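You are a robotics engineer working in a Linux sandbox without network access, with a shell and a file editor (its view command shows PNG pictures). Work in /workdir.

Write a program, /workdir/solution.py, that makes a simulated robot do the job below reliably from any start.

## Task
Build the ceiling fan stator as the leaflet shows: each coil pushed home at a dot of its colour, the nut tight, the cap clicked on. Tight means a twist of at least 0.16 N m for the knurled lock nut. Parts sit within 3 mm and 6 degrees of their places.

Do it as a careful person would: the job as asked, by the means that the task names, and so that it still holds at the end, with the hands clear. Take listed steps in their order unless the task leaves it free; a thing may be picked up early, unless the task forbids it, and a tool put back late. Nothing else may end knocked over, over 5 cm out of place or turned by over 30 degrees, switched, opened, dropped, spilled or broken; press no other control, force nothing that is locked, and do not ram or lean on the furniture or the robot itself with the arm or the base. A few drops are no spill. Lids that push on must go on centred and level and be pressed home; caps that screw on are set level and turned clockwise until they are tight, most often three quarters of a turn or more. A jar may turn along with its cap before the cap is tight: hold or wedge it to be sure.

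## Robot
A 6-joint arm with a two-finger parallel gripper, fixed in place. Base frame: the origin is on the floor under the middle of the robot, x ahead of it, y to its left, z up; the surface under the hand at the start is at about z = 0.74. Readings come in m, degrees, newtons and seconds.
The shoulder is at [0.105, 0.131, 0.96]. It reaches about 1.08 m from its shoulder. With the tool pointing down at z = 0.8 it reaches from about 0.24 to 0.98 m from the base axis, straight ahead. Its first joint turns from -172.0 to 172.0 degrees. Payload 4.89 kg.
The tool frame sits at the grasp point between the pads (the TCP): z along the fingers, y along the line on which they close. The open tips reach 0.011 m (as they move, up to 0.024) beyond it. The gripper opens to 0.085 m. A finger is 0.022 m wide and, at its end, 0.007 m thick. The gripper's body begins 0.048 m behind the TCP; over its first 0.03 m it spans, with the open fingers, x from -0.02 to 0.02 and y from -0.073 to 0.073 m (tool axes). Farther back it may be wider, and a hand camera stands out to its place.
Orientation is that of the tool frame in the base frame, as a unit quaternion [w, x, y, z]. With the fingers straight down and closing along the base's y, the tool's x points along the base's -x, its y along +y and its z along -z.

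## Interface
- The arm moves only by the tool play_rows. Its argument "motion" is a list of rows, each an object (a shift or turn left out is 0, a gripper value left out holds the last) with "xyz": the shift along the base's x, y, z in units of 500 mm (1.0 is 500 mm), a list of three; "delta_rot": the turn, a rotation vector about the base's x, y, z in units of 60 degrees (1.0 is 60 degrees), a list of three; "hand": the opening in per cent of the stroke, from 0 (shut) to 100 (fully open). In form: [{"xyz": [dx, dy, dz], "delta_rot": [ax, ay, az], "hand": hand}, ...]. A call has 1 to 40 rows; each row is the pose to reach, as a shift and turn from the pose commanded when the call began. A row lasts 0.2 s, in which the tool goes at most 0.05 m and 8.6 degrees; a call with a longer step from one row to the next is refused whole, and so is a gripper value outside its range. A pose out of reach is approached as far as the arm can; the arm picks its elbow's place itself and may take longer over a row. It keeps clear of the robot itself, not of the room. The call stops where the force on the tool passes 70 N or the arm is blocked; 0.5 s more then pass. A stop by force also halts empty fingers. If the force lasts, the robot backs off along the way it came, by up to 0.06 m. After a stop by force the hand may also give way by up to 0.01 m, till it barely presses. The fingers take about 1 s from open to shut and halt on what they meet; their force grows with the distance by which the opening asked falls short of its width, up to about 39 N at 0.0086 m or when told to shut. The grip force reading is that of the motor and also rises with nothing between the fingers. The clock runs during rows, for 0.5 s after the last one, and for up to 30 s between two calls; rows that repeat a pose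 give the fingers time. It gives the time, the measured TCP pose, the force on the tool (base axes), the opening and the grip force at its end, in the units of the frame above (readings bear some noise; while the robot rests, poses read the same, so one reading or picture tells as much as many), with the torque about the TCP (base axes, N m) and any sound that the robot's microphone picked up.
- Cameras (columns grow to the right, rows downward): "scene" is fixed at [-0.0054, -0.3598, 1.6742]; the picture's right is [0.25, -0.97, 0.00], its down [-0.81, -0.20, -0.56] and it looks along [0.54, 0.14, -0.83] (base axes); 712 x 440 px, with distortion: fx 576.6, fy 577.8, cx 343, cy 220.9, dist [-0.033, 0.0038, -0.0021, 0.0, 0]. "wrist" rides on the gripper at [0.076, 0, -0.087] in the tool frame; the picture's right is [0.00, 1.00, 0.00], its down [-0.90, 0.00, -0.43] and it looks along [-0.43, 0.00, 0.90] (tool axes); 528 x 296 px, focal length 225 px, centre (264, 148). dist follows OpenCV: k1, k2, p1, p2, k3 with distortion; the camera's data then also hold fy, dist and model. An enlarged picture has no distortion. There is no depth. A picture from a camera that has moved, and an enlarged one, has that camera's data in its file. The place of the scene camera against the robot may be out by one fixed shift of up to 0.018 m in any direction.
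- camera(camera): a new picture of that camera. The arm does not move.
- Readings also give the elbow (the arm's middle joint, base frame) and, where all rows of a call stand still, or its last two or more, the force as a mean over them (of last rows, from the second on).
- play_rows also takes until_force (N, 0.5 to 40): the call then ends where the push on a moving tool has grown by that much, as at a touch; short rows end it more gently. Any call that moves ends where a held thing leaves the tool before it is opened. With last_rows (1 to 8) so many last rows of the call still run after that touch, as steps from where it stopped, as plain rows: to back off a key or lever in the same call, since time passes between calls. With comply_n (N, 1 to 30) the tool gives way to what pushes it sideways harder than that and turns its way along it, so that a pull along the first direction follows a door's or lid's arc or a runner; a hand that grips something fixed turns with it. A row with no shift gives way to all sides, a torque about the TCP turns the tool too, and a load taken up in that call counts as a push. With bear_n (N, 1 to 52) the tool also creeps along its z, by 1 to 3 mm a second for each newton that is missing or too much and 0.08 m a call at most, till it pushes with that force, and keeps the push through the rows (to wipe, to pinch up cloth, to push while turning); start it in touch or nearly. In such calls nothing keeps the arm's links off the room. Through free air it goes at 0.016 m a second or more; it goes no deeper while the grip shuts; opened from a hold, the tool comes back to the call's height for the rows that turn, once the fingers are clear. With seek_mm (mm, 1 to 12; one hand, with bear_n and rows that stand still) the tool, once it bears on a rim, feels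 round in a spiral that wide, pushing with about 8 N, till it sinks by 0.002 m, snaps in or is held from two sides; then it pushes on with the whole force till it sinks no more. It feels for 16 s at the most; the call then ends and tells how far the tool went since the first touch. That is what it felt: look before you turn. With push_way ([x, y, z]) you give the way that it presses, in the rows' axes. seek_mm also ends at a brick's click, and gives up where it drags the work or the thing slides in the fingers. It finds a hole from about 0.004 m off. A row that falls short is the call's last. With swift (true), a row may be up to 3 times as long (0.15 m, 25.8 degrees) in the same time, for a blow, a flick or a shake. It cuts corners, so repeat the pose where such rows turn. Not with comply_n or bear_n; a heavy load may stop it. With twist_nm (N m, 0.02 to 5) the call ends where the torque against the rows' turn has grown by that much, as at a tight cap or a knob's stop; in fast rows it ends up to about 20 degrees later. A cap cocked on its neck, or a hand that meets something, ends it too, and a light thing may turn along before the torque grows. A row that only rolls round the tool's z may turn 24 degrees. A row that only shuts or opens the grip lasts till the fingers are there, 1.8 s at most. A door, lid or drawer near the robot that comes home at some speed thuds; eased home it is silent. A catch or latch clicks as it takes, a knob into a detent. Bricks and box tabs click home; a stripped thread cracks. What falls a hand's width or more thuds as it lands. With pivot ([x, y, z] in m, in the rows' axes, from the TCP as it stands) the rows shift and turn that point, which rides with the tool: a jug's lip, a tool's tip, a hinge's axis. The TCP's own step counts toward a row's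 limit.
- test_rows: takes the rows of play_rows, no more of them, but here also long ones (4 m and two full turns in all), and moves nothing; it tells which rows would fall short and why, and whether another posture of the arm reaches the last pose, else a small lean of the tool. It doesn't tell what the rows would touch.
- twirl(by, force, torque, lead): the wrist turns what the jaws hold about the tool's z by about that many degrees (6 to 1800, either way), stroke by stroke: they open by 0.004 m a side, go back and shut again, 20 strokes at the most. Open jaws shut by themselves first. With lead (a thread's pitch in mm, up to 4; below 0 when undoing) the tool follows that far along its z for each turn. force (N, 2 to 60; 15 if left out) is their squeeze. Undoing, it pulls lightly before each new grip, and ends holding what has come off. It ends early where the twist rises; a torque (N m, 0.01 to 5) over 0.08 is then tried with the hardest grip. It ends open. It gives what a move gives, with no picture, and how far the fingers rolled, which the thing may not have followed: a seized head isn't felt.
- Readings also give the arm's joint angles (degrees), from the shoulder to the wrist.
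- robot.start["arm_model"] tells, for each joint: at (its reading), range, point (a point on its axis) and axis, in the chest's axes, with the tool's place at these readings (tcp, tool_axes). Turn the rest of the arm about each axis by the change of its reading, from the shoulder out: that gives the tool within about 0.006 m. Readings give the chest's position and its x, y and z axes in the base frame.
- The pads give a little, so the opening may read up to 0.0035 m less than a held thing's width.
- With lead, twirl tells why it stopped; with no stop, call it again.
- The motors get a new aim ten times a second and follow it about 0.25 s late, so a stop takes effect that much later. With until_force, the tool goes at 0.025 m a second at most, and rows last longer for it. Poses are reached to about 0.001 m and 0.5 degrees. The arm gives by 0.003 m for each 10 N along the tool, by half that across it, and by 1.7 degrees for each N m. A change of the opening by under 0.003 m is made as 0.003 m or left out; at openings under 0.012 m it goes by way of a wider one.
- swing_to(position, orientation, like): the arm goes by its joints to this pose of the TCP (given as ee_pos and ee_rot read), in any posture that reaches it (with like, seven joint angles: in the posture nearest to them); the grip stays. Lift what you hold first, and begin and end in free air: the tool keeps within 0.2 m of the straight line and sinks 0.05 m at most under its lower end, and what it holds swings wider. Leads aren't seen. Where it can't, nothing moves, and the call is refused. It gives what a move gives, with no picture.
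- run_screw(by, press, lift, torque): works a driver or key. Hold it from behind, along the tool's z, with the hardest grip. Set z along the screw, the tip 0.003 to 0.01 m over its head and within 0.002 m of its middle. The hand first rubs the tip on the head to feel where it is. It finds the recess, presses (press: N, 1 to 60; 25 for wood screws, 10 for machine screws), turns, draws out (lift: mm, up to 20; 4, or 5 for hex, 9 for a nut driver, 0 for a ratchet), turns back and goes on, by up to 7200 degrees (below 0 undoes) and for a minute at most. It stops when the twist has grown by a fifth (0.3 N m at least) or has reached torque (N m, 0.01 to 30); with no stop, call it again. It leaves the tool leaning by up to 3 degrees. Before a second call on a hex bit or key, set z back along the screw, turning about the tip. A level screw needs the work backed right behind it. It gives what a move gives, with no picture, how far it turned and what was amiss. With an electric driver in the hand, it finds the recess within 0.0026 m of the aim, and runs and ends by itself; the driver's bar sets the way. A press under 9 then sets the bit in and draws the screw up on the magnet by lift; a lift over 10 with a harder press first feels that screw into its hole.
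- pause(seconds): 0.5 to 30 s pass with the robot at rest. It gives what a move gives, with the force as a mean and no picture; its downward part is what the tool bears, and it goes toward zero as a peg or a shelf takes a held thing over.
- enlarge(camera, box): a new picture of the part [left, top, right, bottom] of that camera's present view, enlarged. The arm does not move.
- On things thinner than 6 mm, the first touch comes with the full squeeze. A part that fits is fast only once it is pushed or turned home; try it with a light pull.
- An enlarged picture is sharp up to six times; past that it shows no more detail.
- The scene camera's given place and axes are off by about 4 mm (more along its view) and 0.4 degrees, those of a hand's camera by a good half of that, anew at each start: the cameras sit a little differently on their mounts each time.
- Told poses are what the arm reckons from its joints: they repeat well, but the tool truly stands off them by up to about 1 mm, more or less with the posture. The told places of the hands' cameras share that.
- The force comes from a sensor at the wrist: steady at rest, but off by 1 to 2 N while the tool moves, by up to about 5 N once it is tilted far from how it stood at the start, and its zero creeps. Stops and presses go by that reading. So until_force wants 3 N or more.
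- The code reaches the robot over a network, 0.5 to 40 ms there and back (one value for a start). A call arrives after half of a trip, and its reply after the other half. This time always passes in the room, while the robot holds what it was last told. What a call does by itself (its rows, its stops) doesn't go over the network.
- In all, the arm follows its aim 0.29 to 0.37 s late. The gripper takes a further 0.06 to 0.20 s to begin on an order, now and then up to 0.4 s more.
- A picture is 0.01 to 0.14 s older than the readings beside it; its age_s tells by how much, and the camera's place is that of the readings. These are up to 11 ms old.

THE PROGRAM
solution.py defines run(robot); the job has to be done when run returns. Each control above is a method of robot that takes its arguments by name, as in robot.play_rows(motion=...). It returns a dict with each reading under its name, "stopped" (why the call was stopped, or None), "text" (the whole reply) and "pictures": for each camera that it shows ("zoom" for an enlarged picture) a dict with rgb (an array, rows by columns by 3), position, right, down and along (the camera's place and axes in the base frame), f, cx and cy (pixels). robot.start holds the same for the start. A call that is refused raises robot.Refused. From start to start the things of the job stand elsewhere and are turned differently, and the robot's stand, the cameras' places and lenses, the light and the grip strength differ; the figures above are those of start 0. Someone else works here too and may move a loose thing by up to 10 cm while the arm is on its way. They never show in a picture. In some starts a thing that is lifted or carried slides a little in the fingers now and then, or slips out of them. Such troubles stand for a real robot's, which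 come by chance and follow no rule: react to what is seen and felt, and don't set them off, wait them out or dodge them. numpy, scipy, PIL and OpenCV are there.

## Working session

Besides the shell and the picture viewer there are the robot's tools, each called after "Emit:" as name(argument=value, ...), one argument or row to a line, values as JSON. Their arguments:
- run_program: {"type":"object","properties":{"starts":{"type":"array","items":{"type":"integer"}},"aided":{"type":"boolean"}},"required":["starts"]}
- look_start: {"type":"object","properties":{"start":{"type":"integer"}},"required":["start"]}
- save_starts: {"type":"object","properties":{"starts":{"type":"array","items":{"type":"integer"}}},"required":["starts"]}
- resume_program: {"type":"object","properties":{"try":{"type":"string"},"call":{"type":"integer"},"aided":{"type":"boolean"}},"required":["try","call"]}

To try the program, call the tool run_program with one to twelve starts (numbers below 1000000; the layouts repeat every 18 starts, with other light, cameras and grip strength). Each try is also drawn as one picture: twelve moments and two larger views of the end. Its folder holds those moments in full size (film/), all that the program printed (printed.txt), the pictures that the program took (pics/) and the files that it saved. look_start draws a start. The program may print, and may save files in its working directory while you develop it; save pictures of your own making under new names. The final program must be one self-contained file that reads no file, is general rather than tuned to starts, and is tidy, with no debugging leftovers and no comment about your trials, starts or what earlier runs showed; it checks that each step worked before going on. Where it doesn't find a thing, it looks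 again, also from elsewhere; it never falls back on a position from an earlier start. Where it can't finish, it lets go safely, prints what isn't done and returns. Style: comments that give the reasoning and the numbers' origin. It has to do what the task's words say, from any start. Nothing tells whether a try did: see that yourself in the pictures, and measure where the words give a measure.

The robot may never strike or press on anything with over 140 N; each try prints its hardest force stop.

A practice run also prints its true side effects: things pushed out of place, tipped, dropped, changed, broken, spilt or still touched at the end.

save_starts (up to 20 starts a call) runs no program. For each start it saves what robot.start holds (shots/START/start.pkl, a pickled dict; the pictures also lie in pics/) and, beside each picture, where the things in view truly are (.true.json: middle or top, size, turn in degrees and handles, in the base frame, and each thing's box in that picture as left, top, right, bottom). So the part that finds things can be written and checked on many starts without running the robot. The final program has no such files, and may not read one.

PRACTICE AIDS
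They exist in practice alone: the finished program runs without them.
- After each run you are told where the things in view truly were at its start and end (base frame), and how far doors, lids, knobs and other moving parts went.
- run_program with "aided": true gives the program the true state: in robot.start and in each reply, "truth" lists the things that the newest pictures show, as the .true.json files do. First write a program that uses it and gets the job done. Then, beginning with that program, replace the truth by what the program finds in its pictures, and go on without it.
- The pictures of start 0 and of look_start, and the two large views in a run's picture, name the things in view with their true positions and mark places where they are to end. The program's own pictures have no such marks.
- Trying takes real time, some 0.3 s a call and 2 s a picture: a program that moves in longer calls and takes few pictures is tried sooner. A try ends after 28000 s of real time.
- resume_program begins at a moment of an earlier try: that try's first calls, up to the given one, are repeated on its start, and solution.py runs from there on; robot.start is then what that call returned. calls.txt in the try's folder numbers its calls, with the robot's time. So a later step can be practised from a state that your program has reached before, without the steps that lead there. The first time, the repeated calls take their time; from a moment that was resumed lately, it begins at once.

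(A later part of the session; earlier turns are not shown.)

Emit:
run_program(
  starts=[0,18,36,1,2,5,15,16,11,54],
  aided=true,
)

```text
start 0: the program ran to its end; ended at 95 s after 66 calls; force stops 0; side effects: none; picture: runs/010_start0/film.png
truly, at the start (base frame, m): red coil middle [0.767, -0.279, 0.766], turned 87.0 degrees; red coil middle [0.817, -0.235, 0.766], turned 82.0 degrees; yellow coil middle [0.793, -0.101, 0.766], turned -75.0 degrees; yellow coil middle [0.694, -0.182, 0.766], turned 48.0 degrees; blue coil middle [0.732, 0.03, 0.751], turned 118.0 degrees; blue coil middle [0.789, -0.03, 0.751], turned -121.0 degrees; red coil middle [0.672, -0.078, 0.766], turned -135.0 degrees; red coil middle [0.739, -0.163, 0.766], turned -113.0 degrees; yellow coil middle [0.664, -0.139, 0.766], turned 78.0 degrees; yellow coil middle [0.714, -0.12, 0.766], turned -45.0 degrees; blue coil middle [0.878, -0.182, 0.766], turned 7.0 degrees; blue coil middle [0.598, -0.052, 0.76], turned 87.0 degrees; joint cup middle [0.421, -0.57, 0.757], turned 126.0 degrees; shaft spacer middle [0.548, -0.433, 0.762], turned -78.0 degrees; shaft bearing middle [0.525, -0.504, 0.757], turned -135.0 degrees; fibre washer middle [0.392, -0.484, 0.763], turned -135.0 degrees
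truly, at the end (base frame, m): red coil middle [0.767, -0.28, 0.766], turned 87.0 degrees; yellow coil middle [0.694, -0.183, 0.766], turned 48.0 degrees; red coil middle [0.635, -0.27, 0.809], turned -134.0 degrees; yellow coil middle [0.664, -0.14, 0.766], turned 78.0 degrees; blue coil middle [0.598, -0.051, 0.76], turned 86.0 degrees; joint cup middle [0.421, -0.57, 0.757], turned 126.0 degrees; shaft spacer middle [0.548, -0.434, 0.762], turned -78.0 degrees; shaft bearing middle [0.525, -0.504, 0.757], turned -135.0 degrees; fibre washer middle [0.392, -0.485, 0.763], turned -135.0 degrees; knurled lock nut middle [0.385, -0.371, 0.758], turned -135.0 degrees; shaft cap middle [0.313, -0.448, 0.761], turned -151.0 degrees; ceiling fan core middle [0.593, -0.312, 0.819], turned -135.0 degrees; ceiling fan board middle [0.58, -0.297, 0.753], turned -135.0 degrees; ceiling fan leaflet middle [0.74, -0.508, 0.873], turned -134.0 degrees; coil drift middle [0.924, -0.111, 0.803], turned -135.0 degrees; thread cop middle [0.824, -0.011, 0.775], turned -135.0 degrees
[ 0.59355794 -0.31130192  0.81651482] 45.02692162707834 [-0.44761322 -0.2690694  -2.9869771  -4.8401046   0.27298442  1.30324108] 0.2146085490706213
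touch 15.7 [0.5465, -0.2643, 0.8401] [-0.8, -0.1, 0.5] [0.02, -0.12, 0.03] 0.0 29.5 ["stopped in row 8: the force on the tool changed by as much as was asked; the commanded pose now lies on the row's line, as far along as the tool got"]
touch 16.7 [0.5465, -0.2643, 0.8401] [-0.6, 0.0, 0.0] [0.0, -0.09, 0.02] 0.0 29.5 []
touch-c 0.023585175693965676
grip 24.5 [0.6725, -0.0783, 0.7799] [-0.1, 0.0, 0.3] [-0.03, -0.02, 0.0] 0.0221 38.5 []
0 0 pre [-0.07 -0.1 ] True [76.19 -0.42 -0.4 ] [-0.1  0.9 -0.2]
0.0008 0 pre [ 1.06 -0.5 ] True [76.68  0.36 -0.4 ] [ 0.3 -0.4 -0.6]
-0.0008 0 pre [-0.92 -0.3 ] True [77.03 -0.56 -0.3 ] [ 0.6  2.6 -0.6]
0.0014 0 pre [ 1.2 -0.3] True [76.89  0.43  0.1 ] [ 0.9 -2.8 -0.3]
-0.0014 0 pre [-1.55  0.3 ] False [84.04 -0.63 -0.4 ] [-1.2  4.3  0.7]
0 0.0008 pre [-0.78  1.  ] True [76.33 -0.56  0.1 ] [ 0.6 -0.3 -3.4]
0 -0.0008 pre [ 0.07 -0.8 ] True [76.47 -0.42 -0.4 ] [-0.2  0.4  0.4]
0 0.0014 pre [0.  1.8] True [76.19 -0.28  0.1 ] [ 0.6  0.1 -3. ]
0 -0.0014 pre [-0.21 -1.3 ] True [ 7.661e+01  1.000e-02 -4.000e-01] [1.1 0.5 2.9]
0.002 0 pre [1.77 0.  ] False [84.25  1.13  0.1 ] [ 0.1 -0.5 -0.7]
0 0.002 pre [0.21 1.7 ] False [82.97  0.    0.3 ] [-1.3 -0.1 -2.6]
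0 -0.002 pre [ 0.21 -1.5 ] True [76.61 -0.14 -0.6 ] [1.5 1.6 2.6]
0.065 64.73 0.4 None
0.064 64.73 0.1 None
0.063 63.46 0.6 None
0.062 62.33 0.7 None
0.061 61.05 0.8 None
0.06 60.84 3.0 None
0.059 60.63 3.3 None
0.058 60.21 5.4 None
0.057 60.14 7.4 None
0.056 60.06 9.9 None
0.055 59.85 13.1 None
0.054 59.85 16.1 None
0.053 59.71 19.8 None
0.052 59.64 21.8 None
    red coil [0.636, -0.269, 0.809] -135.0 0 [0.795, 0.823]
    red coil [0.635, -0.27, 0.809] -134.0 0 [0.795, 0.823]

start 18: the program ran to its end; ended at 99 s after 73 calls; force stops 0; side effects: cf ring is still touched; picture: runs/010_start18/film.png
truly, at the start (base frame, m): red coil middle [0.767, -0.279, 0.766], turned 87.0 degrees; red coil middle [0.817, -0.235, 0.766], turned 82.0 degrees; yellow coil middle [0.793, -0.101, 0.766], turned -75.0 degrees; yellow coil middle [0.694, -0.183, 0.766], turned 48.0 degrees; blue coil middle [0.732, 0.03, 0.751], turned 118.0 degrees; blue coil middle [0.789, -0.031, 0.751], turned -121.0 degrees; red coil middle [0.672, -0.078, 0.766], turned -135.0 degrees; red coil middle [0.739, -0.163, 0.766], turned -113.0 degrees; yellow coil middle [0.664, -0.139, 0.766], turned 78.0 degrees; yellow coil middle [0.714, -0.12, 0.766], turned -45.0 degrees; blue coil middle [0.878, -0.183, 0.766], turned 7.0 degrees; blue coil middle [0.598, -0.052, 0.76], turned 87.0 degrees; joint cup middle [0.421, -0.57, 0.757], turned 126.0 degrees; shaft spacer middle [0.548, -0.434, 0.762], turned -78.0 degrees; shaft bearing middle [0.525, -0.504, 0.757], turned -135.0 degrees; fibre washer middle [0.392, -0.484, 0.763], turned -135.0 degrees
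truly, at the end (base frame, m): red coil middle [0.767, -0.279, 0.766], turned 87.0 degrees; red coil middle [0.817, -0.235, 0.766], turned 82.0 degrees; yellow coil middle [0.793, -0.101, 0.766], turned -75.0 degrees; yellow coil middle [0.694, -0.183, 0.766], turned 48.0 degrees; blue coil middle [0.732, 0.03, 0.751], turned 118.0 degrees; blue coil middle [0.789, -0.031, 0.751], turned -121.0 degrees; red coil middle [0.672, -0.078, 0.766], turned -135.0 degrees; red coil middle [0.739, -0.163, 0.766], turned -113.0 degrees; yellow coil middle [0.664, -0.139, 0.766], turned 78.0 degrees; yellow coil middle [0.714, -0.12, 0.766], turned -45.0 degrees; blue coil middle [0.878, -0.183, 0.766], turned 7.0 degrees; blue coil middle [0.598, -0.052, 0.76], turned 87.0 degrees; joint cup middle [0.594, -0.311, 0.821], turned 125.0 degrees; shaft spacer middle [0.544, -0.432, 0.762], turned -68.0 degrees; shaft bearing middle [0.594, -0.311, 0.857], turned -135.0 degrees; knurled lock nut middle [0.594, -0.311, 0.87], turned -135.0 degrees
.03, 0.0] 0.0552 34.5 []
    joint cup [0.594, -0.311, 0.895] 125.0 0 [0.889, 0.9]
in 32.8 [0.5939, -0.3117, 0.8415] [-0.3, 0.4, 0.7] [-0.09, -0.01, 0.0] 0.0552 34.7 ["stopped in row 20: the force on the tool changed by as much as was asked; the commanded pose now lies on the row's line, as far along as the tool got"]
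bottom at 0.8175849737787082
    joint cup [0.594, -0.312, 0.822] 125.0 0 [0.816, 0.827]
spacer grip 40.9 [0.5488, -0.4314, 0.784] [-0.1, 0.4, 8.2] [0.09, 0.0, -0.04] 0.0232 16.4 []
in 47.3 [0.5793, -0.3502, 0.852] [0.4, 0.2, 0.4] [-0.04, 0.07, -0.01] 0.0 26.0 ["stopped in row 25: the force on the tool changed by as much as was asked; the commanded pose now lies on the row's line, as far along as the tool got"]
bottom at 0.8198139002903677
bearing grip 56.8 [0.5251, -0.5046, 0.7773] [-0.1, 0.2, 0.4] [-0.05, -0.02, -0.02] 0.0347 34.6 []
    shaft bearing [0.594, -0.311, 0.896] -135.0 0 [0.89, 0.901]
0.874 0.8746 [-0.2  0.1 -0.1] None
0.872 0.8721 [ 0.1  0.4 -0.1] None
0.87 0.8711 [-0.7  1.   2.8] None
0.868 0.8702 [-0.7  1.4  6.3] None
0.866 0.8692 [-0.8  1.6  6.7] None
0.864 0.8691 [-1.8  2.5 11.5] None
0.862 0.8676 [-2.9  2.6 11.5] None
0.86 0.867 [-3.   3.2 14.8] None
0.855 0.8637 [-2.5  2.5 18. ] None
0.85 0.8583 [-1.3  1.6 17.7] None
0.845 0.8532 [-0.1  1.6 16.6] None
0.84 0.848 [ 0.3  1.8 17. ] None
0.835 0.8434 [ 0.2  1.6 16.8] None
bottom at 0.8433661134190424
    shaft bearing [0.594, -0.311, 0.857] -135.0 1 [0.851, 0.863]
washer grip 80.1 [0.3928, -0.4842, 0.7836] [-0.1, 0.3, 0.9] [-0.05, -0.01, -0.02] 0.028 35.3 []
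    fibre washer [0.594, -0.311, 0.892] -135.0 0 [0.891, 0.893]
in 86.5 [0.594, -0.3117, 0.8864] [0.1, 0.6, 1.4] [-0.1, 0.0, 0.0] 0.028 35.4 ["stopped in row 9: the force on the tool changed by as much as was asked; the commanded pose now lies on the row's line, as far along as the tool got"]
bottom at 0.8645317311675482
    shaft bearing [0.594, -0.311, 0.857] -135.0 1 [0.851, 0.863]
    fibre washer [0.594, -0.311, 0.866] -135.0 1 [0.865, 0.867]
nut grip 94.2 [0.3849, -0.3707, 0.7777] [0.1, 0.7, 0.9] [-0.1, -0.02, 0.0] 0.0339 34.9 []
in 99.5 [0.5934, -0.311, 0.8899] [-0.8, 0.4, 1.0] [-0.04, -0.08, 0.0] 0.0339 35.0 ["stopped in row 10: the force on the tool changed by as much as was asked; the commanded pose now lies on the row's line, as far along as the tool got"]
bottom at 0.864561735915987
    shaft bearing [0.594, -0.311, 0.857] -135.0 1 [0.851, 0.863]
    fibre washer [0.594, -0.311, 0.863] -135.0 1 [0.862, 0.865]

start 36: the program ran to its end; ended at 101 s after 69 calls; force stops 0; side effects: cf ring is still touched; picture: runs/010_start36/film.png
truly, at the start (base frame, m): red coil middle [0.767, -0.279, 0.766], turned 87.0 degrees; red coil middle [0.817, -0.235, 0.766], turned 82.0 degrees; yellow coil middle [0.793, -0.101, 0.766], turned -75.0 degrees; yellow coil middle [0.694, -0.182, 0.766], turned 48.0 degrees; blue coil middle [0.732, 0.03, 0.751], turned 118.0 degrees; blue coil middle [0.789, -0.03, 0.751], turned -121.0 degrees; red coil middle [0.672, -0.078, 0.766], turned -135.0 degrees; red coil middle [0.739, -0.163, 0.766], turned -113.0 degrees; yellow coil middle [0.664, -0.139, 0.766], turned 78.0 degrees; yellow coil middle [0.714, -0.12, 0.766], turned -45.0 degrees; blue coil middle [0.878, -0.182, 0.766],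 turned 7.0 degrees; blue coil middle [0.598, -0.052, 0.76], turned 87.0 degrees; joint cup middle [0.421, -0.57, 0.757], turned 126.0 degrees; shaft spacer middle [0.548, -0.433, 0.762], turned -78.0 degrees; shaft bearing middle [0.525, -0.504, 0.757], turned -135.0 degrees; fibre washer middle [0.392, -0.484, 0.763], turned -135.0 degrees
truly, at the end (base frame, m): red coil middle [0.767, -0.279, 0.766], turned 87.0 degrees; red coil middle [0.817, -0.235, 0.766], turned 82.0 degrees; yellow coil middle [0.793, -0.101, 0.766], turned -75.0 degrees; yellow coil middle [0.694, -0.182, 0.766], turned 48.0 degrees; blue coil middle [0.732, 0.03, 0.751], turned 118.0 degrees; blue coil middle [0.789, -0.03, 0.751], turned -121.0 degrees; red coil middle [0.672, -0.078, 0.766], turned -135.0 degrees; red coil middle [0.739, -0.163, 0.766], turned -113.0 degrees; yellow coil middle [0.664, -0.139, 0.766], turned 78.0 degrees; yellow coil middle [0.714, -0.12, 0.766], turned -45.0 degrees; blue coil middle [0.878, -0.182, 0.766], turned 7.0 degrees; blue coil middle [0.598, -0.052, 0.76], turned 87.0 degrees; joint cup middle [0.594, -0.311, 0.821], turned 130.0 degrees; shaft spacer middle [0.594, -0.311, 0.829], turned -66.0 degrees; shaft bearing middle [0.594, -0.311, 0.847], turned -135.0 degrees; fibre washer middle [0.594, -0.311, 0.853], turned -132.0 degrees
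  joint cup [0.595, -0.312, 0.894] 126.0 0 [0.888, 0.899]
in 34.9 [0.5945, -0.3108, 0.8413] [0.4, -0.2, 1.4] [0.01, 0.03, -0.01] 0.0552 34.1 ["stopped in row 20: the force on the tool changed by as much as was asked; the commanded pose now lies on the row's line, as far along as the tool got"]
bottom at 0.8173849737787082
    joint cup [0.594, -0.311, 0.822] 125.0 0 [0.816, 0.827]
spacer grip 42.8 [0.548, -0.433, 0.784] [0.1, 0.4, 0.3] [-0.05, 0.02, 0.03] 0.0223 35.0 []
    shaft spacer [0.594, -0.312, 0.9] -78.0 0 [0.89, 0.91]
in 49.8 [0.5945, -0.3115, 0.8506] [-0.5, 0.3, 3.9] [0.07, 0.12, 0.01] 0.0216 34.7 []
bottom at 0.8184139002903678
    joint cup [0.594, -0.311, 0.821] 130.0 0 [0.816, 0.827]
    shaft spacer [0.594, -0.311, 0.829] -66.0 0 [0.819, 0.839]
bearing grip 58.3 [0.5248, -0.5043, 0.7774] [0.5, 0.2, 0.6] [-0.04, 0.08, 0.01] 0.0347 34.9 []
    shaft bearing [0.594, -0.311, 0.895] -135.0 0 [0.89, 0.901]
0.874 0.8736 [ 0.5  0.3 -0.4] None
0.872 0.8719 [0.7 0.5 0. ] None
0.87 0.8709 [0.4 0.8 3. ] None
0.868 0.8703 [0.  1.1 4.1] None
0.866 0.8691 [-0.7  1.7  5.8] None
0.864 0.8686 [-1.5  2.2  9.1] None
0.862 0.867 [-1.7  2.6 10.2] None
0.86 0.8667 [-2.2  2.8 14. ] None
0.855 0.8617 [-2.6  2.9 14.2] None
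0.85 0.8567 [-2.7  3.  14.3] None
0.845 0.8511 [-1.7  2.5 13.8] None
0.84 0.8459 [-2.1  2.4 13.8] None
0.835 0.8414 [-2.8  2.7 14.2] None
bottom at 0.8413661134190424
    shaft spacer [0.594, -0.311, 0.829] -66.0 0 [0.819, 0.839]
    shaft bearing [0.594, -0.311, 0.847] -135.0 0 [0.841, 0.852]
washer grip 82.6 [0.3915, -0.4837, 0.7836] [0.7, 0.2, 0.3] [-0.05, 0.13, -0.01] 0.0281 35.0 []
    fibre washer [0.594, -0.312, 0.891] -135.0 0 [0.89, 0.892]
in 87.6 [0.5944, -0.3114, 0.8924] [0.6, 0.3, 0.2] [-0.07, 0.09, -0.01] 0.0281 34.9 ["stopped in row 8: the force on the tool changed by as much as was asked; the commanded pose now lies on the row's line, as far along as the tool got"]
bottom at 0.8705317311675482
    fibre washer [0.595, -0.312, 0.872] -135.0 13 [0.868, 0.876]
nut grip 95.7 [0.3847, -0.3704, 0.7776] [0.6, 0.5, 0.5] [-0.04, 0.09, -0.02] 0.034 34.3 []
in 101.3 [0.5935, -0.3106, 0.8842] [0.2, 0.1, 0.4] [0.04, 0.06, 0.05] 0.034 34.8 ["stopped in row 11: the force on the tool changed by as much as was asked; the commanded pose now lies on the row's line, as far along as the tool got"]
bottom at 0.8588617359159869
    shaft bearing [0.594, -0.311, 0.847] -135.0 0 [0.841, 0.852]
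    fibre washer [0.594, -0.311, 0.853] -132.0 0 [0.852, 0.854]

start 1: the program ran to its end; ended at 59 s after 62 calls; force stops 0; side effects: none; picture: runs/010_start1/film.png
truly, at the start (base frame, m): red coil middle [0.749, -0.183, 0.766], turned -90.0 degrees; red coil middle [0.799, -0.134, 0.766], turned -45.0 degrees; yellow coil middle [0.795, -0.053, 0.766], turned -135.0 degrees; yellow coil middle [0.718, -0.131, 0.766], turned -135.0 degrees; blue coil middle [0.668, 0.093, 0.754], turned 73.0 degrees; blue coil middle [0.753, -0.011, 0.766], turned -45.0 degrees; red coil middle [0.655, 0.035, 0.766], turned 142.0 degrees; red coil middle [0.732, -0.087, 0.766], turned -31.0 degrees; yellow coil middle [0.675, -0.088, 0.766], turned -45.0 degrees; yellow coil middle [0.709, -0.023, 0.766], turned -5.0 degrees; blue coil middle [0.883, -0.056, 0.751], turned 170.0 degrees; blue coil middle [0.613, -0.086, 0.766], turned -149.0 degrees; joint cup middle [0.485, -0.484, 0.757], turned 165.0 degrees; shaft spacer middle [0.452, -0.377, 0.762], turned -159.0 degrees; shaft bearing middle [0.472, -0.312, 0.757], turned -82.0 degrees; fibre washer middle [0.392, -0.414, 0.763], turned -135.0 degrees
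truly, at the end (base frame, m): red coil middle [0.749, -0.183, 0.766], turned -90.0 degrees; red coil middle [0.799, -0.134, 0.766], turned -45.0 degrees; yellow coil middle [0.795, -0.053, 0.766], turned -135.0 degrees; yellow coil middle [0.718, -0.131, 0.766], turned -135.0 degrees; blue coil middle [0.668, 0.093, 0.754], turned 73.0 degrees; blue coil middle [0.753, -0.011, 0.766], turned -45.0 degrees; red coil middle [0.655, 0.035, 0.766], turned 142.0 degrees; red coil middle [0.732, -0.087, 0.766], turned -31.0 degrees; yellow coil middle [0.675, -0.088, 0.766], turned -45.0 degrees; yellow coil middle [0.709, -0.023, 0.766], turned -5.0 degrees; blue coil middle [0.883, -0.056, 0.751], turned 170.0 degrees; blue coil middle [0.613, -0.086, 0.766], turned -149.0 degrees; joint cup middle [0.485, -0.484, 0.757], turned 165.0 degrees; shaft spacer middle [0.452, -0.377, 0.762], turned -159.0 degrees; shaft bearing middle [0.472, -0.312, 0.757], turned -82.0 degrees; fibre washer middle [0.392, -0.414, 0.763], turned -135.0 degrees
[ 0.59369224 -0.24046147  0.81543062] 44.95068309068519 [-0.38923597  0.14118083 -1.24477666 -1.64322302 -0.13111362 -0.92830539] 0.06688973834240128
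touch 15.4 [0.5473, -0.1941, 0.8401] [0.0, -0.4, 0.3] [0.06, -0.01, 0.02] 0.0 23.7 ["stopped in row 8: the force on the tool changed by as much as was asked; the commanded pose now lies on the row's line, as far along as the tool got"]
touch 16.4 [0.5473, -0.1942, 0.84] [-0.1, -0.4, 0.4] [0.05, 0.0, 0.01] 0.0 23.7 []
touch-c 0.024569378178605494

start 2: the program ran to its end; ended at 67 s after 67 calls; force stops 0; side effects: none; picture: runs/010_start2/film.png
truly, at the start (base frame, m): red coil middle [0.901, -0.157, 0.766], turned 105.0 degrees; red coil middle [0.885, -0.097, 0.766], turned -79.0 degrees; yellow coil middle [0.94, 0.039, 0.751], turned -34.0 degrees; yellow coil middle [0.812, -0.129, 0.766], turned -78.0 degrees; blue coil middle [0.799, 0.092, 0.766], turned 126.0 degrees; blue coil middle [0.859, 0.025, 0.766], turned -45.0 degrees; red coil middle [0.732, 0.043, 0.766], turned -71.0 degrees; red coil middle [0.863, -0.034, 0.766], turned 178.0 degrees; yellow coil middle [0.781, -0.053, 0.766], turned -45.0 degrees; yellow coil middle [0.82, -0.014, 0.766], turned -45.0 degrees; blue coil middle [0.962, -0.101, 0.766], turned -75.0 degrees; blue coil middle [0.749, 0.003, 0.766], turned 39.0 degrees; joint cup middle [0.62, -0.418, 0.757], turned -31.0 degrees; shaft spacer middle [0.579, -0.277, 0.762], turned 18.0 degrees; shaft bearing middle [0.551, -0.325, 0.757], turned -135.0 degrees; fibre washer middle [0.498, -0.378, 0.763], turned -135.0 degrees
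truly, at the end (base frame, m): red coil middle [0.901, -0.157, 0.766], turned 105.0 degrees; red coil middle [0.885, -0.097, 0.766], turned -79.0 degrees; yellow coil middle [0.94, 0.039, 0.751], turned -34.0 degrees; yellow coil middle [0.812, -0.129, 0.766], turned -78.0 degrees; blue coil middle [0.799, 0.092, 0.766], turned 126.0 degrees; blue coil middle [0.859, 0.025, 0.766], turned -45.0 degrees; red coil middle [0.732, 0.043, 0.766], turned -71.0 degrees; red coil middle [0.863, -0.034, 0.766], turned 178.0 degrees; yellow coil middle [0.781, -0.053, 0.766], turned -45.0 degrees; yellow coil middle [0.82, -0.014, 0.766], turned -45.0 degrees; blue coil middle [0.962, -0.101, 0.766], turned -75.0 degrees; blue coil middle [0.749, 0.003, 0.766], turned 39.0 degrees; joint cup middle [0.62, -0.418, 0.757], turned -31.0 degrees; shaft spacer middle [0.579, -0.277, 0.762], turned 18.0 degrees; shaft bearing middle [0.551, -0.325, 0.757], turned -135.0 degrees; fibre washer middle [0.498, -0.378, 0.763], turned -135.0 degrees
[ 0.70091785 -0.20479991  0.81734355] 45.24904529900494 [ 2.11863137 -4.11787402 -0.46262573 -0.52335706 -5.73177816  2.60741423] 0.10720731924732292
touch 16.1 [0.654, -0.1586, 0.8409] [0.3, -0.5, -0.2] [0.09, 0.03, 0.01] 0.0 24.5 ["stopped in row 8: the force on the tool changed by as much as was asked; the commanded pose now lies on the row's line, as far along as the tool got"]
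touch 17.1 [0.654, -0.1586, 0.8409] [-0.1, -1.0, -0.4] [0.16, -0.01, 0.0] 0.0 24.8 []
touch-c 0.023556450821093367

start 5: the program ran to its end; ended at 71 s after 71 calls; force stops 0; side effects: none; picture: runs/010_start5/film.png
truly, at the start (base frame, m): red coil middle [0.844, -0.375, 0.766], turned 113.0 degrees; red coil middle [0.925, -0.346, 0.766], turned 23.0 degrees; yellow coil middle [0.902, -0.23, 0.766], turned -135.0 degrees; yellow coil middle [0.812, -0.327, 0.766], turned -149.0 degrees; blue coil middle [0.776, -0.125, 0.766], turned -14.0 degrees; blue coil middle [0.884, -0.174, 0.766], turned 172.0 degrees; red coil middle [0.687, -0.153, 0.751], turned -95.0 degrees; red coil middle [0.863, -0.269, 0.766], turned -135.0 degrees; yellow coil middle [0.727, -0.266, 0.766], turned 32.0 degrees; yellow coil middle [0.82, -0.226, 0.766], turned -45.0 degrees; blue coil middle [1.0, -0.25, 0.751], turned -179.0 degrees; blue coil middle [0.69, -0.218, 0.766], turned -159.0 degrees; joint cup middle [0.578, -0.562, 0.757], turned 179.0 degrees; shaft spacer middle [0.505, -0.653, 0.762], turned -171.0 degrees; shaft bearing middle [0.554, -0.447, 0.757], turned -82.0 degrees; fibre washer middle [0.499, -0.59, 0.763], turned -135.0 degrees
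truly, at the end (base frame, m): red coil middle [0.844, -0.375, 0.766], turned 113.0 degrees; red coil middle [0.925, -0.346, 0.766], turned 23.0 degrees; yellow coil middle [0.902, -0.23, 0.766], turned -135.0 degrees; yellow coil middle [0.812, -0.327, 0.766], turned -149.0 degrees; blue coil middle [0.776, -0.125, 0.766], turned -14.0 degrees; blue coil middle [0.884, -0.174, 0.766], turned 172.0 degrees; red coil middle [0.687, -0.153, 0.751], turned -95.0 degrees; red coil middle [0.863, -0.269, 0.766], turned -135.0 degrees; yellow coil middle [0.727, -0.266, 0.766], turned 32.0 degrees; yellow coil middle [0.82, -0.226, 0.766], turned -45.0 degrees; blue coil middle [1.0, -0.25, 0.751], turned -179.0 degrees; blue coil middle [0.69, -0.218, 0.766], turned -159.0 degrees; joint cup middle [0.578, -0.562, 0.757], turned 179.0 degrees; shaft spacer middle [0.505, -0.653, 0.762], turned -171.0 degrees; shaft bearing middle [0.554, -0.447, 0.757], turned -82.0 degrees; fibre washer middle [0.499, -0.59, 0.763], turned -135.0 degrees
[ 0.69929619 -0.41781927  0.81673658] 45.00611830896118 [ 0.67110148 -0.45714711  1.48229649 -1.27837044 -3.68715808 -1.49414774] 0.11636459759438576
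touch 15.9 [0.6528, -0.3707, 0.8399] [-0.1, -0.2, 0.9] [0.01, 0.0, 0.01] 0.0 26.5 ["stopped in row 8: the force on the tool changed by as much as was asked; the commanded pose now lies on the row's line, as far along as the tool got"]
touch 17.0 [0.6528, -0.3707, 0.84] [-0.5, 0.1, 0.5] [-0.01, -0.06, 0.01] 0.0 26.7 []
touch-c 0.02326341732003967

start 15: the program ran to its end; ended at 65 s after 66 calls; force stops 0; side effects: none; picture: runs/010_start15/film.png
truly, at the start (base frame, m): red coil middle [0.911, -0.276, 0.766], turned -34.0 degrees; red coil middle [0.944, -0.234, 0.766], turned 118.0 degrees; yellow coil middle [0.955, -0.125, 0.766], turned 126.0 degrees; yellow coil middle [0.859, -0.202, 0.766], turned -135.0 degrees; blue coil middle [0.848, 0.003, 0.766], turned 179.0 degrees; blue coil middle [0.931, -0.07, 0.766], turned -78.0 degrees; red coil middle [0.735, -0.03, 0.751], turned -124.0 degrees; red coil middle [0.899, -0.176, 0.766], turned 136.0 degrees; yellow coil middle [0.798, -0.161, 0.766], turned 138.0 degrees; yellow coil middle [0.885, -0.101, 0.766], turned 141.0 degrees; blue coil middle [0.996, -0.183, 0.766], turned 121.0 degrees; blue coil middle [0.706, -0.086, 0.754], turned -72.0 degrees; joint cup middle [0.631, -0.463, 0.757], turned 40.0 degrees; shaft spacer middle [0.485, -0.472, 0.762], turned 119.0 degrees; shaft bearing middle [0.592, -0.39, 0.757], turned 56.0 degrees; fibre washer middle [0.534, -0.484, 0.763], turned -135.0 degrees
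truly, at the end (base frame, m): red coil middle [0.911, -0.276, 0.766], turned -34.0 degrees; red coil middle [0.944, -0.234, 0.766], turned 118.0 degrees; yellow coil middle [0.955, -0.125, 0.766], turned 126.0 degrees; yellow coil middle [0.859, -0.202, 0.766], turned -135.0 degrees; blue coil middle [0.848, 0.003, 0.766], turned 179.0 degrees; blue coil middle [0.931, -0.07, 0.766], turned -78.0 degrees; red coil middle [0.735, -0.03, 0.751], turned -124.0 degrees; red coil middle [0.899, -0.176, 0.766], turned 136.0 degrees; yellow coil middle [0.798, -0.161, 0.766], turned 138.0 degrees; yellow coil middle [0.885, -0.101, 0.766], turned 141.0 degrees; blue coil middle [0.996, -0.183, 0.766], turned 121.0 degrees; blue coil middle [0.706, -0.086, 0.754], turned -72.0 degrees; joint cup middle [0.631, -0.463, 0.757], turned 40.0 degrees; shaft spacer middle [0.485, -0.472, 0.762], turned 119.0 degrees; shaft bearing middle [0.592, -0.39, 0.757], turned 56.0 degrees; fibre washer middle [0.534, -0.484, 0.763], turned -135.0 degrees
[ 0.73513189 -0.31108599  0.81627603] 44.92941124738541 [-0.58034683 -1.14402214 -1.55097609 -1.28703836  1.33611781 -0.95406398] 0.14496852553819947
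touch 17.6 [0.6882, -0.2641, 0.8396] [0.1, 0.1, 0.5] [0.0, 0.02, 0.0] 0.0 25.8 ["stopped in row 8: the force on the tool changed by as much as was asked; the commanded pose now lies on the row's line, as far along as the tool got"]
touch 18.6 [0.6882, -0.2641, 0.8396] [0.0, -0.1, 0.3] [0.03, 0.01, 0.0] 0.0 26.0 []
touch-c 0.023323974013938154

start 16: the program ran to its end; ended at 62 s after 62 calls; force stops 0; side effects: none; picture: runs/010_start16/film.png
truly, at the start (base frame, m): red coil middle [0.826, -0.2, 0.766], turned 36.0 degrees; red coil middle [0.879, -0.176, 0.766], turned -97.0 degrees; yellow coil middle [0.905, -0.048, 0.766], turned 1.0 degrees; yellow coil middle [0.772, -0.132, 0.766], turned -78.0 degrees; blue coil middle [0.738, 0.097, 0.754], turned -87.0 degrees; blue coil middle [0.846, 0.001, 0.766], turned -89.0 degrees; red coil middle [0.709, 0.03, 0.766], turned 9.0 degrees; red coil middle [0.844, -0.091, 0.766], turned -168.0 degrees; yellow coil middle [0.727, -0.105, 0.766], turned 28.0 degrees; yellow coil middle [0.785, -0.05, 0.766], turned -45.0 degrees; blue coil middle [0.919, -0.132, 0.766], turned -3.0 degrees; blue coil middle [0.675, -0.033, 0.766], turned 114.0 degrees; joint cup middle [0.522, -0.358, 0.757], turned 79.0 degrees; shaft spacer middle [0.452, -0.497, 0.751], turned 134.0 degrees; shaft bearing middle [0.366, -0.388, 0.755], turned 17.0 degrees; fibre washer middle [0.463, -0.414, 0.763], turned -135.0 degrees
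truly, at the end (base frame, m): red coil middle [0.826, -0.2, 0.766], turned 36.0 degrees; red coil middle [0.879, -0.176, 0.766], turned -97.0 degrees; yellow coil middle [0.905, -0.048, 0.766], turned 1.0 degrees; yellow coil middle [0.772, -0.132, 0.766], turned -78.0 degrees; blue coil middle [0.738, 0.097, 0.754], turned -87.0 degrees; blue coil middle [0.846, 0.001, 0.766], turned -89.0 degrees; red coil middle [0.709, 0.03, 0.766], turned 9.0 degrees; red coil middle [0.844, -0.091, 0.766], turned -168.0 degrees; yellow coil middle [0.727, -0.105, 0.766], turned 28.0 degrees; yellow coil middle [0.785, -0.05, 0.766], turned -45.0 degrees; blue coil middle [0.919, -0.132, 0.766], turned -3.0 degrees; blue coil middle [0.675, -0.033, 0.766], turned 114.0 degrees; joint cup middle [0.522, -0.358, 0.757], turned 79.0 degrees; shaft spacer middle [0.452, -0.497, 0.751], turned 134.0 degrees; shaft bearing middle [0.366, -0.388, 0.755], turned 17.0 degrees; fibre washer middle [0.463, -0.414, 0.763], turned -135.0 degrees
[ 0.66430341 -0.24076327  0.81586903] 45.06861251331789 [-1.33667637  1.03417961  2.34159477  2.56056976  2.39858847  0.82570331] 0.10850193147425953
touch 15.9 [0.6171, -0.1941, 0.8397] [0.1, -0.5, 0.5] [0.05, 0.0, 0.0] 0.0 26.4 ["stopped in row 7: the force on the tool changed by as much as was asked; the commanded pose now lies on the row's line, as far along as the tool got"]
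touch 16.9 [0.6171, -0.1941, 0.8397] [-0.4, -0.5, 0.3] [0.06, -0.04, -0.01] 0.0 26.7 []
touch-c 0.023830969600016627

start 11: the program ran to its end; ended at 72 s after 71 calls; force stops 0; side effects: none; picture: runs/010_start11/film.png
truly, at the start (base frame, m): red coil middle [0.921, -0.293, 0.766], turned 38.0 degrees; red coil middle [0.976, -0.241, 0.766], turned -45.0 degrees; yellow coil middle [1.037, -0.14, 0.751], turned 147.0 degrees; yellow coil middle [0.894, -0.237, 0.766], turned -135.0 degrees; blue coil middle [0.84, -0.013, 0.754], turned -166.0 degrees; blue coil middle [0.917, -0.148, 0.766], turned -27.0 degrees; red coil middle [0.845, -0.13, 0.766], turned -1.0 degrees; red coil middle [0.933, -0.198, 0.766], turned -135.0 degrees; yellow coil middle [0.822, -0.222, 0.766], turned 6.0 degrees; yellow coil middle [0.877, -0.176, 0.766], turned -60.0 degrees; blue coil middle [1.063, -0.169, 0.751], turned 131.0 degrees; blue coil middle [0.752, -0.105, 0.754], turned -79.0 degrees; joint cup middle [0.682, -0.542, 0.757], turned -64.0 degrees; shaft spacer middle [0.503, -0.511, 0.762], turned -151.0 degrees; shaft bearing middle [0.713, -0.454, 0.757], turned 85.0 degrees; fibre washer middle [0.569, -0.52, 0.763], turned -135.0 degrees
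truly, at the end (base frame, m): red coil middle [0.921, -0.293, 0.766], turned 38.0 degrees; red coil middle [0.976, -0.241, 0.766], turned -45.0 degrees; yellow coil middle [1.037, -0.14, 0.751], turned 147.0 degrees; yellow coil middle [0.894, -0.237, 0.766], turned -135.0 degrees; blue coil middle [0.84, -0.013, 0.754], turned -166.0 degrees; blue coil middle [0.917, -0.148, 0.766], turned -27.0 degrees; red coil middle [0.845, -0.13, 0.766], turned -1.0 degrees; red coil middle [0.933, -0.198, 0.766], turned -135.0 degrees; yellow coil middle [0.822, -0.222, 0.766], turned 6.0 degrees; yellow coil middle [0.877, -0.176, 0.766], turned -60.0 degrees; blue coil middle [1.063, -0.169, 0.751], turned 131.0 degrees; blue coil middle [0.752, -0.105, 0.754], turned -79.0 degrees; joint cup middle [0.682, -0.542, 0.757], turned -64.0 degrees; shaft spacer middle [0.503, -0.511, 0.762], turned -151.0 degrees; shaft bearing middle [0.713, -0.454, 0.757], turned 85.0 degrees; fibre washer middle [0.569, -0.52, 0.763], turned -135.0 degrees
[ 0.77064    -0.34643721  0.81617302] 45.14873524082131 [-2.54326916  2.52431908  1.98197298 -4.54079909  4.43625168  0.68627524] 0.0751290603083192
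touch 17.1 [0.7237, -0.3007, 0.8397] [0.0, -0.4, 0.1] [0.05, -0.03, 0.0] 0.0 25.9 ["stopped in row 8: the force on the tool changed by as much as was asked; the commanded pose now lies on the row's line, as far along as the tool got"]
touch 18.2 [0.7237, -0.3007, 0.8398] [-0.7, -0.2, -0.3] [0.04, -0.11, 0.0] 0.0 25.7 []
touch-c 0.0236269814706479

start 54: the program ran to its end; ended at 66 s after 70 calls; force stops 0; side effects: none; picture: runs/010_start54/film.png
truly, at the start (base frame, m): red coil middle [0.767, -0.279, 0.766], turned 87.0 degrees; red coil middle [0.817, -0.235, 0.766], turned 82.0 degrees; yellow coil middle [0.793, -0.101, 0.766], turned -75.0 degrees; yellow coil middle [0.694, -0.182, 0.766], turned 48.0 degrees; blue coil middle [0.732, 0.03, 0.751], turned 118.0 degrees; blue coil middle [0.789, -0.03, 0.751], turned -121.0 degrees; red coil middle [0.672, -0.078, 0.766], turned -135.0 degrees; red coil middle [0.739, -0.163, 0.766], turned -113.0 degrees; yellow coil middle [0.664, -0.139, 0.766], turned 78.0 degrees; yellow coil middle [0.714, -0.12, 0.766], turned -45.0 degrees; blue coil middle [0.878, -0.182, 0.766], turned 7.0 degrees; blue coil middle [0.598, -0.052, 0.76], turned 87.0 degrees; joint cup middle [0.421, -0.57, 0.757], turned 126.0 degrees; shaft spacer middle [0.548, -0.433, 0.762], turned -78.0 degrees; shaft bearing middle [0.525, -0.504, 0.757], turned -135.0 degrees; fibre washer middle [0.392, -0.484, 0.763], turned -135.0 degrees
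truly, at the end (base frame, m): yellow coil middle [0.694, -0.182, 0.766], turned 48.0 degrees; blue coil middle [0.732, 0.03, 0.751], turned 118.0 degrees; blue coil middle [0.789, -0.03, 0.751], turned -121.0 degrees; red coil middle [0.672, -0.078, 0.766], turned -135.0 degrees; yellow coil middle [0.664, -0.139, 0.766], turned 78.0 degrees; yellow coil middle [0.714, -0.12, 0.766], turned -45.0 degrees; blue coil middle [0.598, -0.052, 0.76], turned 87.0 degrees; joint cup middle [0.421, -0.57, 0.757], turned 126.0 degrees; shaft spacer middle [0.548, -0.433, 0.762], turned -78.0 degrees; shaft bearing middle [0.525, -0.504, 0.757], turned -135.0 degrees; fibre washer middle [0.392, -0.484, 0.763], turned -135.0 degrees; knurled lock nut middle [0.385, -0.371, 0.758], turned -135.0 degrees; shaft cap middle [0.313, -0.448, 0.761], turned -151.0 degrees; ceiling fan core middle [0.594, -0.311, 0.819], turned -135.0 degrees; ceiling fan board middle [0.58, -0.297, 0.753], turned -135.0 degrees; ceiling fan leaflet middle [0.74, -0.508, 0.873], turned -134.0 degrees
[ 0.59363809 -0.31144303  0.81580813] 44.763860396481256 [ 1.67663617  0.80954714  0.63474889  1.10555767 -0.22376539 -0.26131298] 0.06746545598559016
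touch 16.1 [0.5473, -0.2645, 0.8399] [-0.1, -0.1, 0.7] [0.02, -0.04, 0.01] 0.0 32.3 ["stopped in row 8: the force on the tool changed by as much as was asked; the commanded pose now lies on the row's line, as far along as the tool got"]
touch 17.1 [0.5473, -0.2645, 0.8399] [-0.2, -0.3, 0.2] [0.07, -0.04, 0.0] 0.0 32.3 []
touch-c 0.024091869667579036
```

```bash
cd /workdir && ls src dev runs && wc -l src/*.py
```

```text
dev:
ba1.py
ba2.py
base.py
cam.py
data.py
exp1.py
mont.py
sol.py
x005.npy

runs:
002_start0
003_start0
005_start0
006_start0
007_start0
008_start0
009_start0
009_start11
009_start16
009_start6
010_start0
010_start1
010_start11
010_start15
010_start16
010_start18
010_start2
010_start36
010_start5
010_start54

src:
00_head.py
10_geometry.py
20_picture.py
30_stator.py
40_arm.py
    7 src/00_head.py
   72 src/10_geometry.py
   74 src/20_picture.py
   85 src/30_stator.py
  154 src/40_arm.py
  392 total
```

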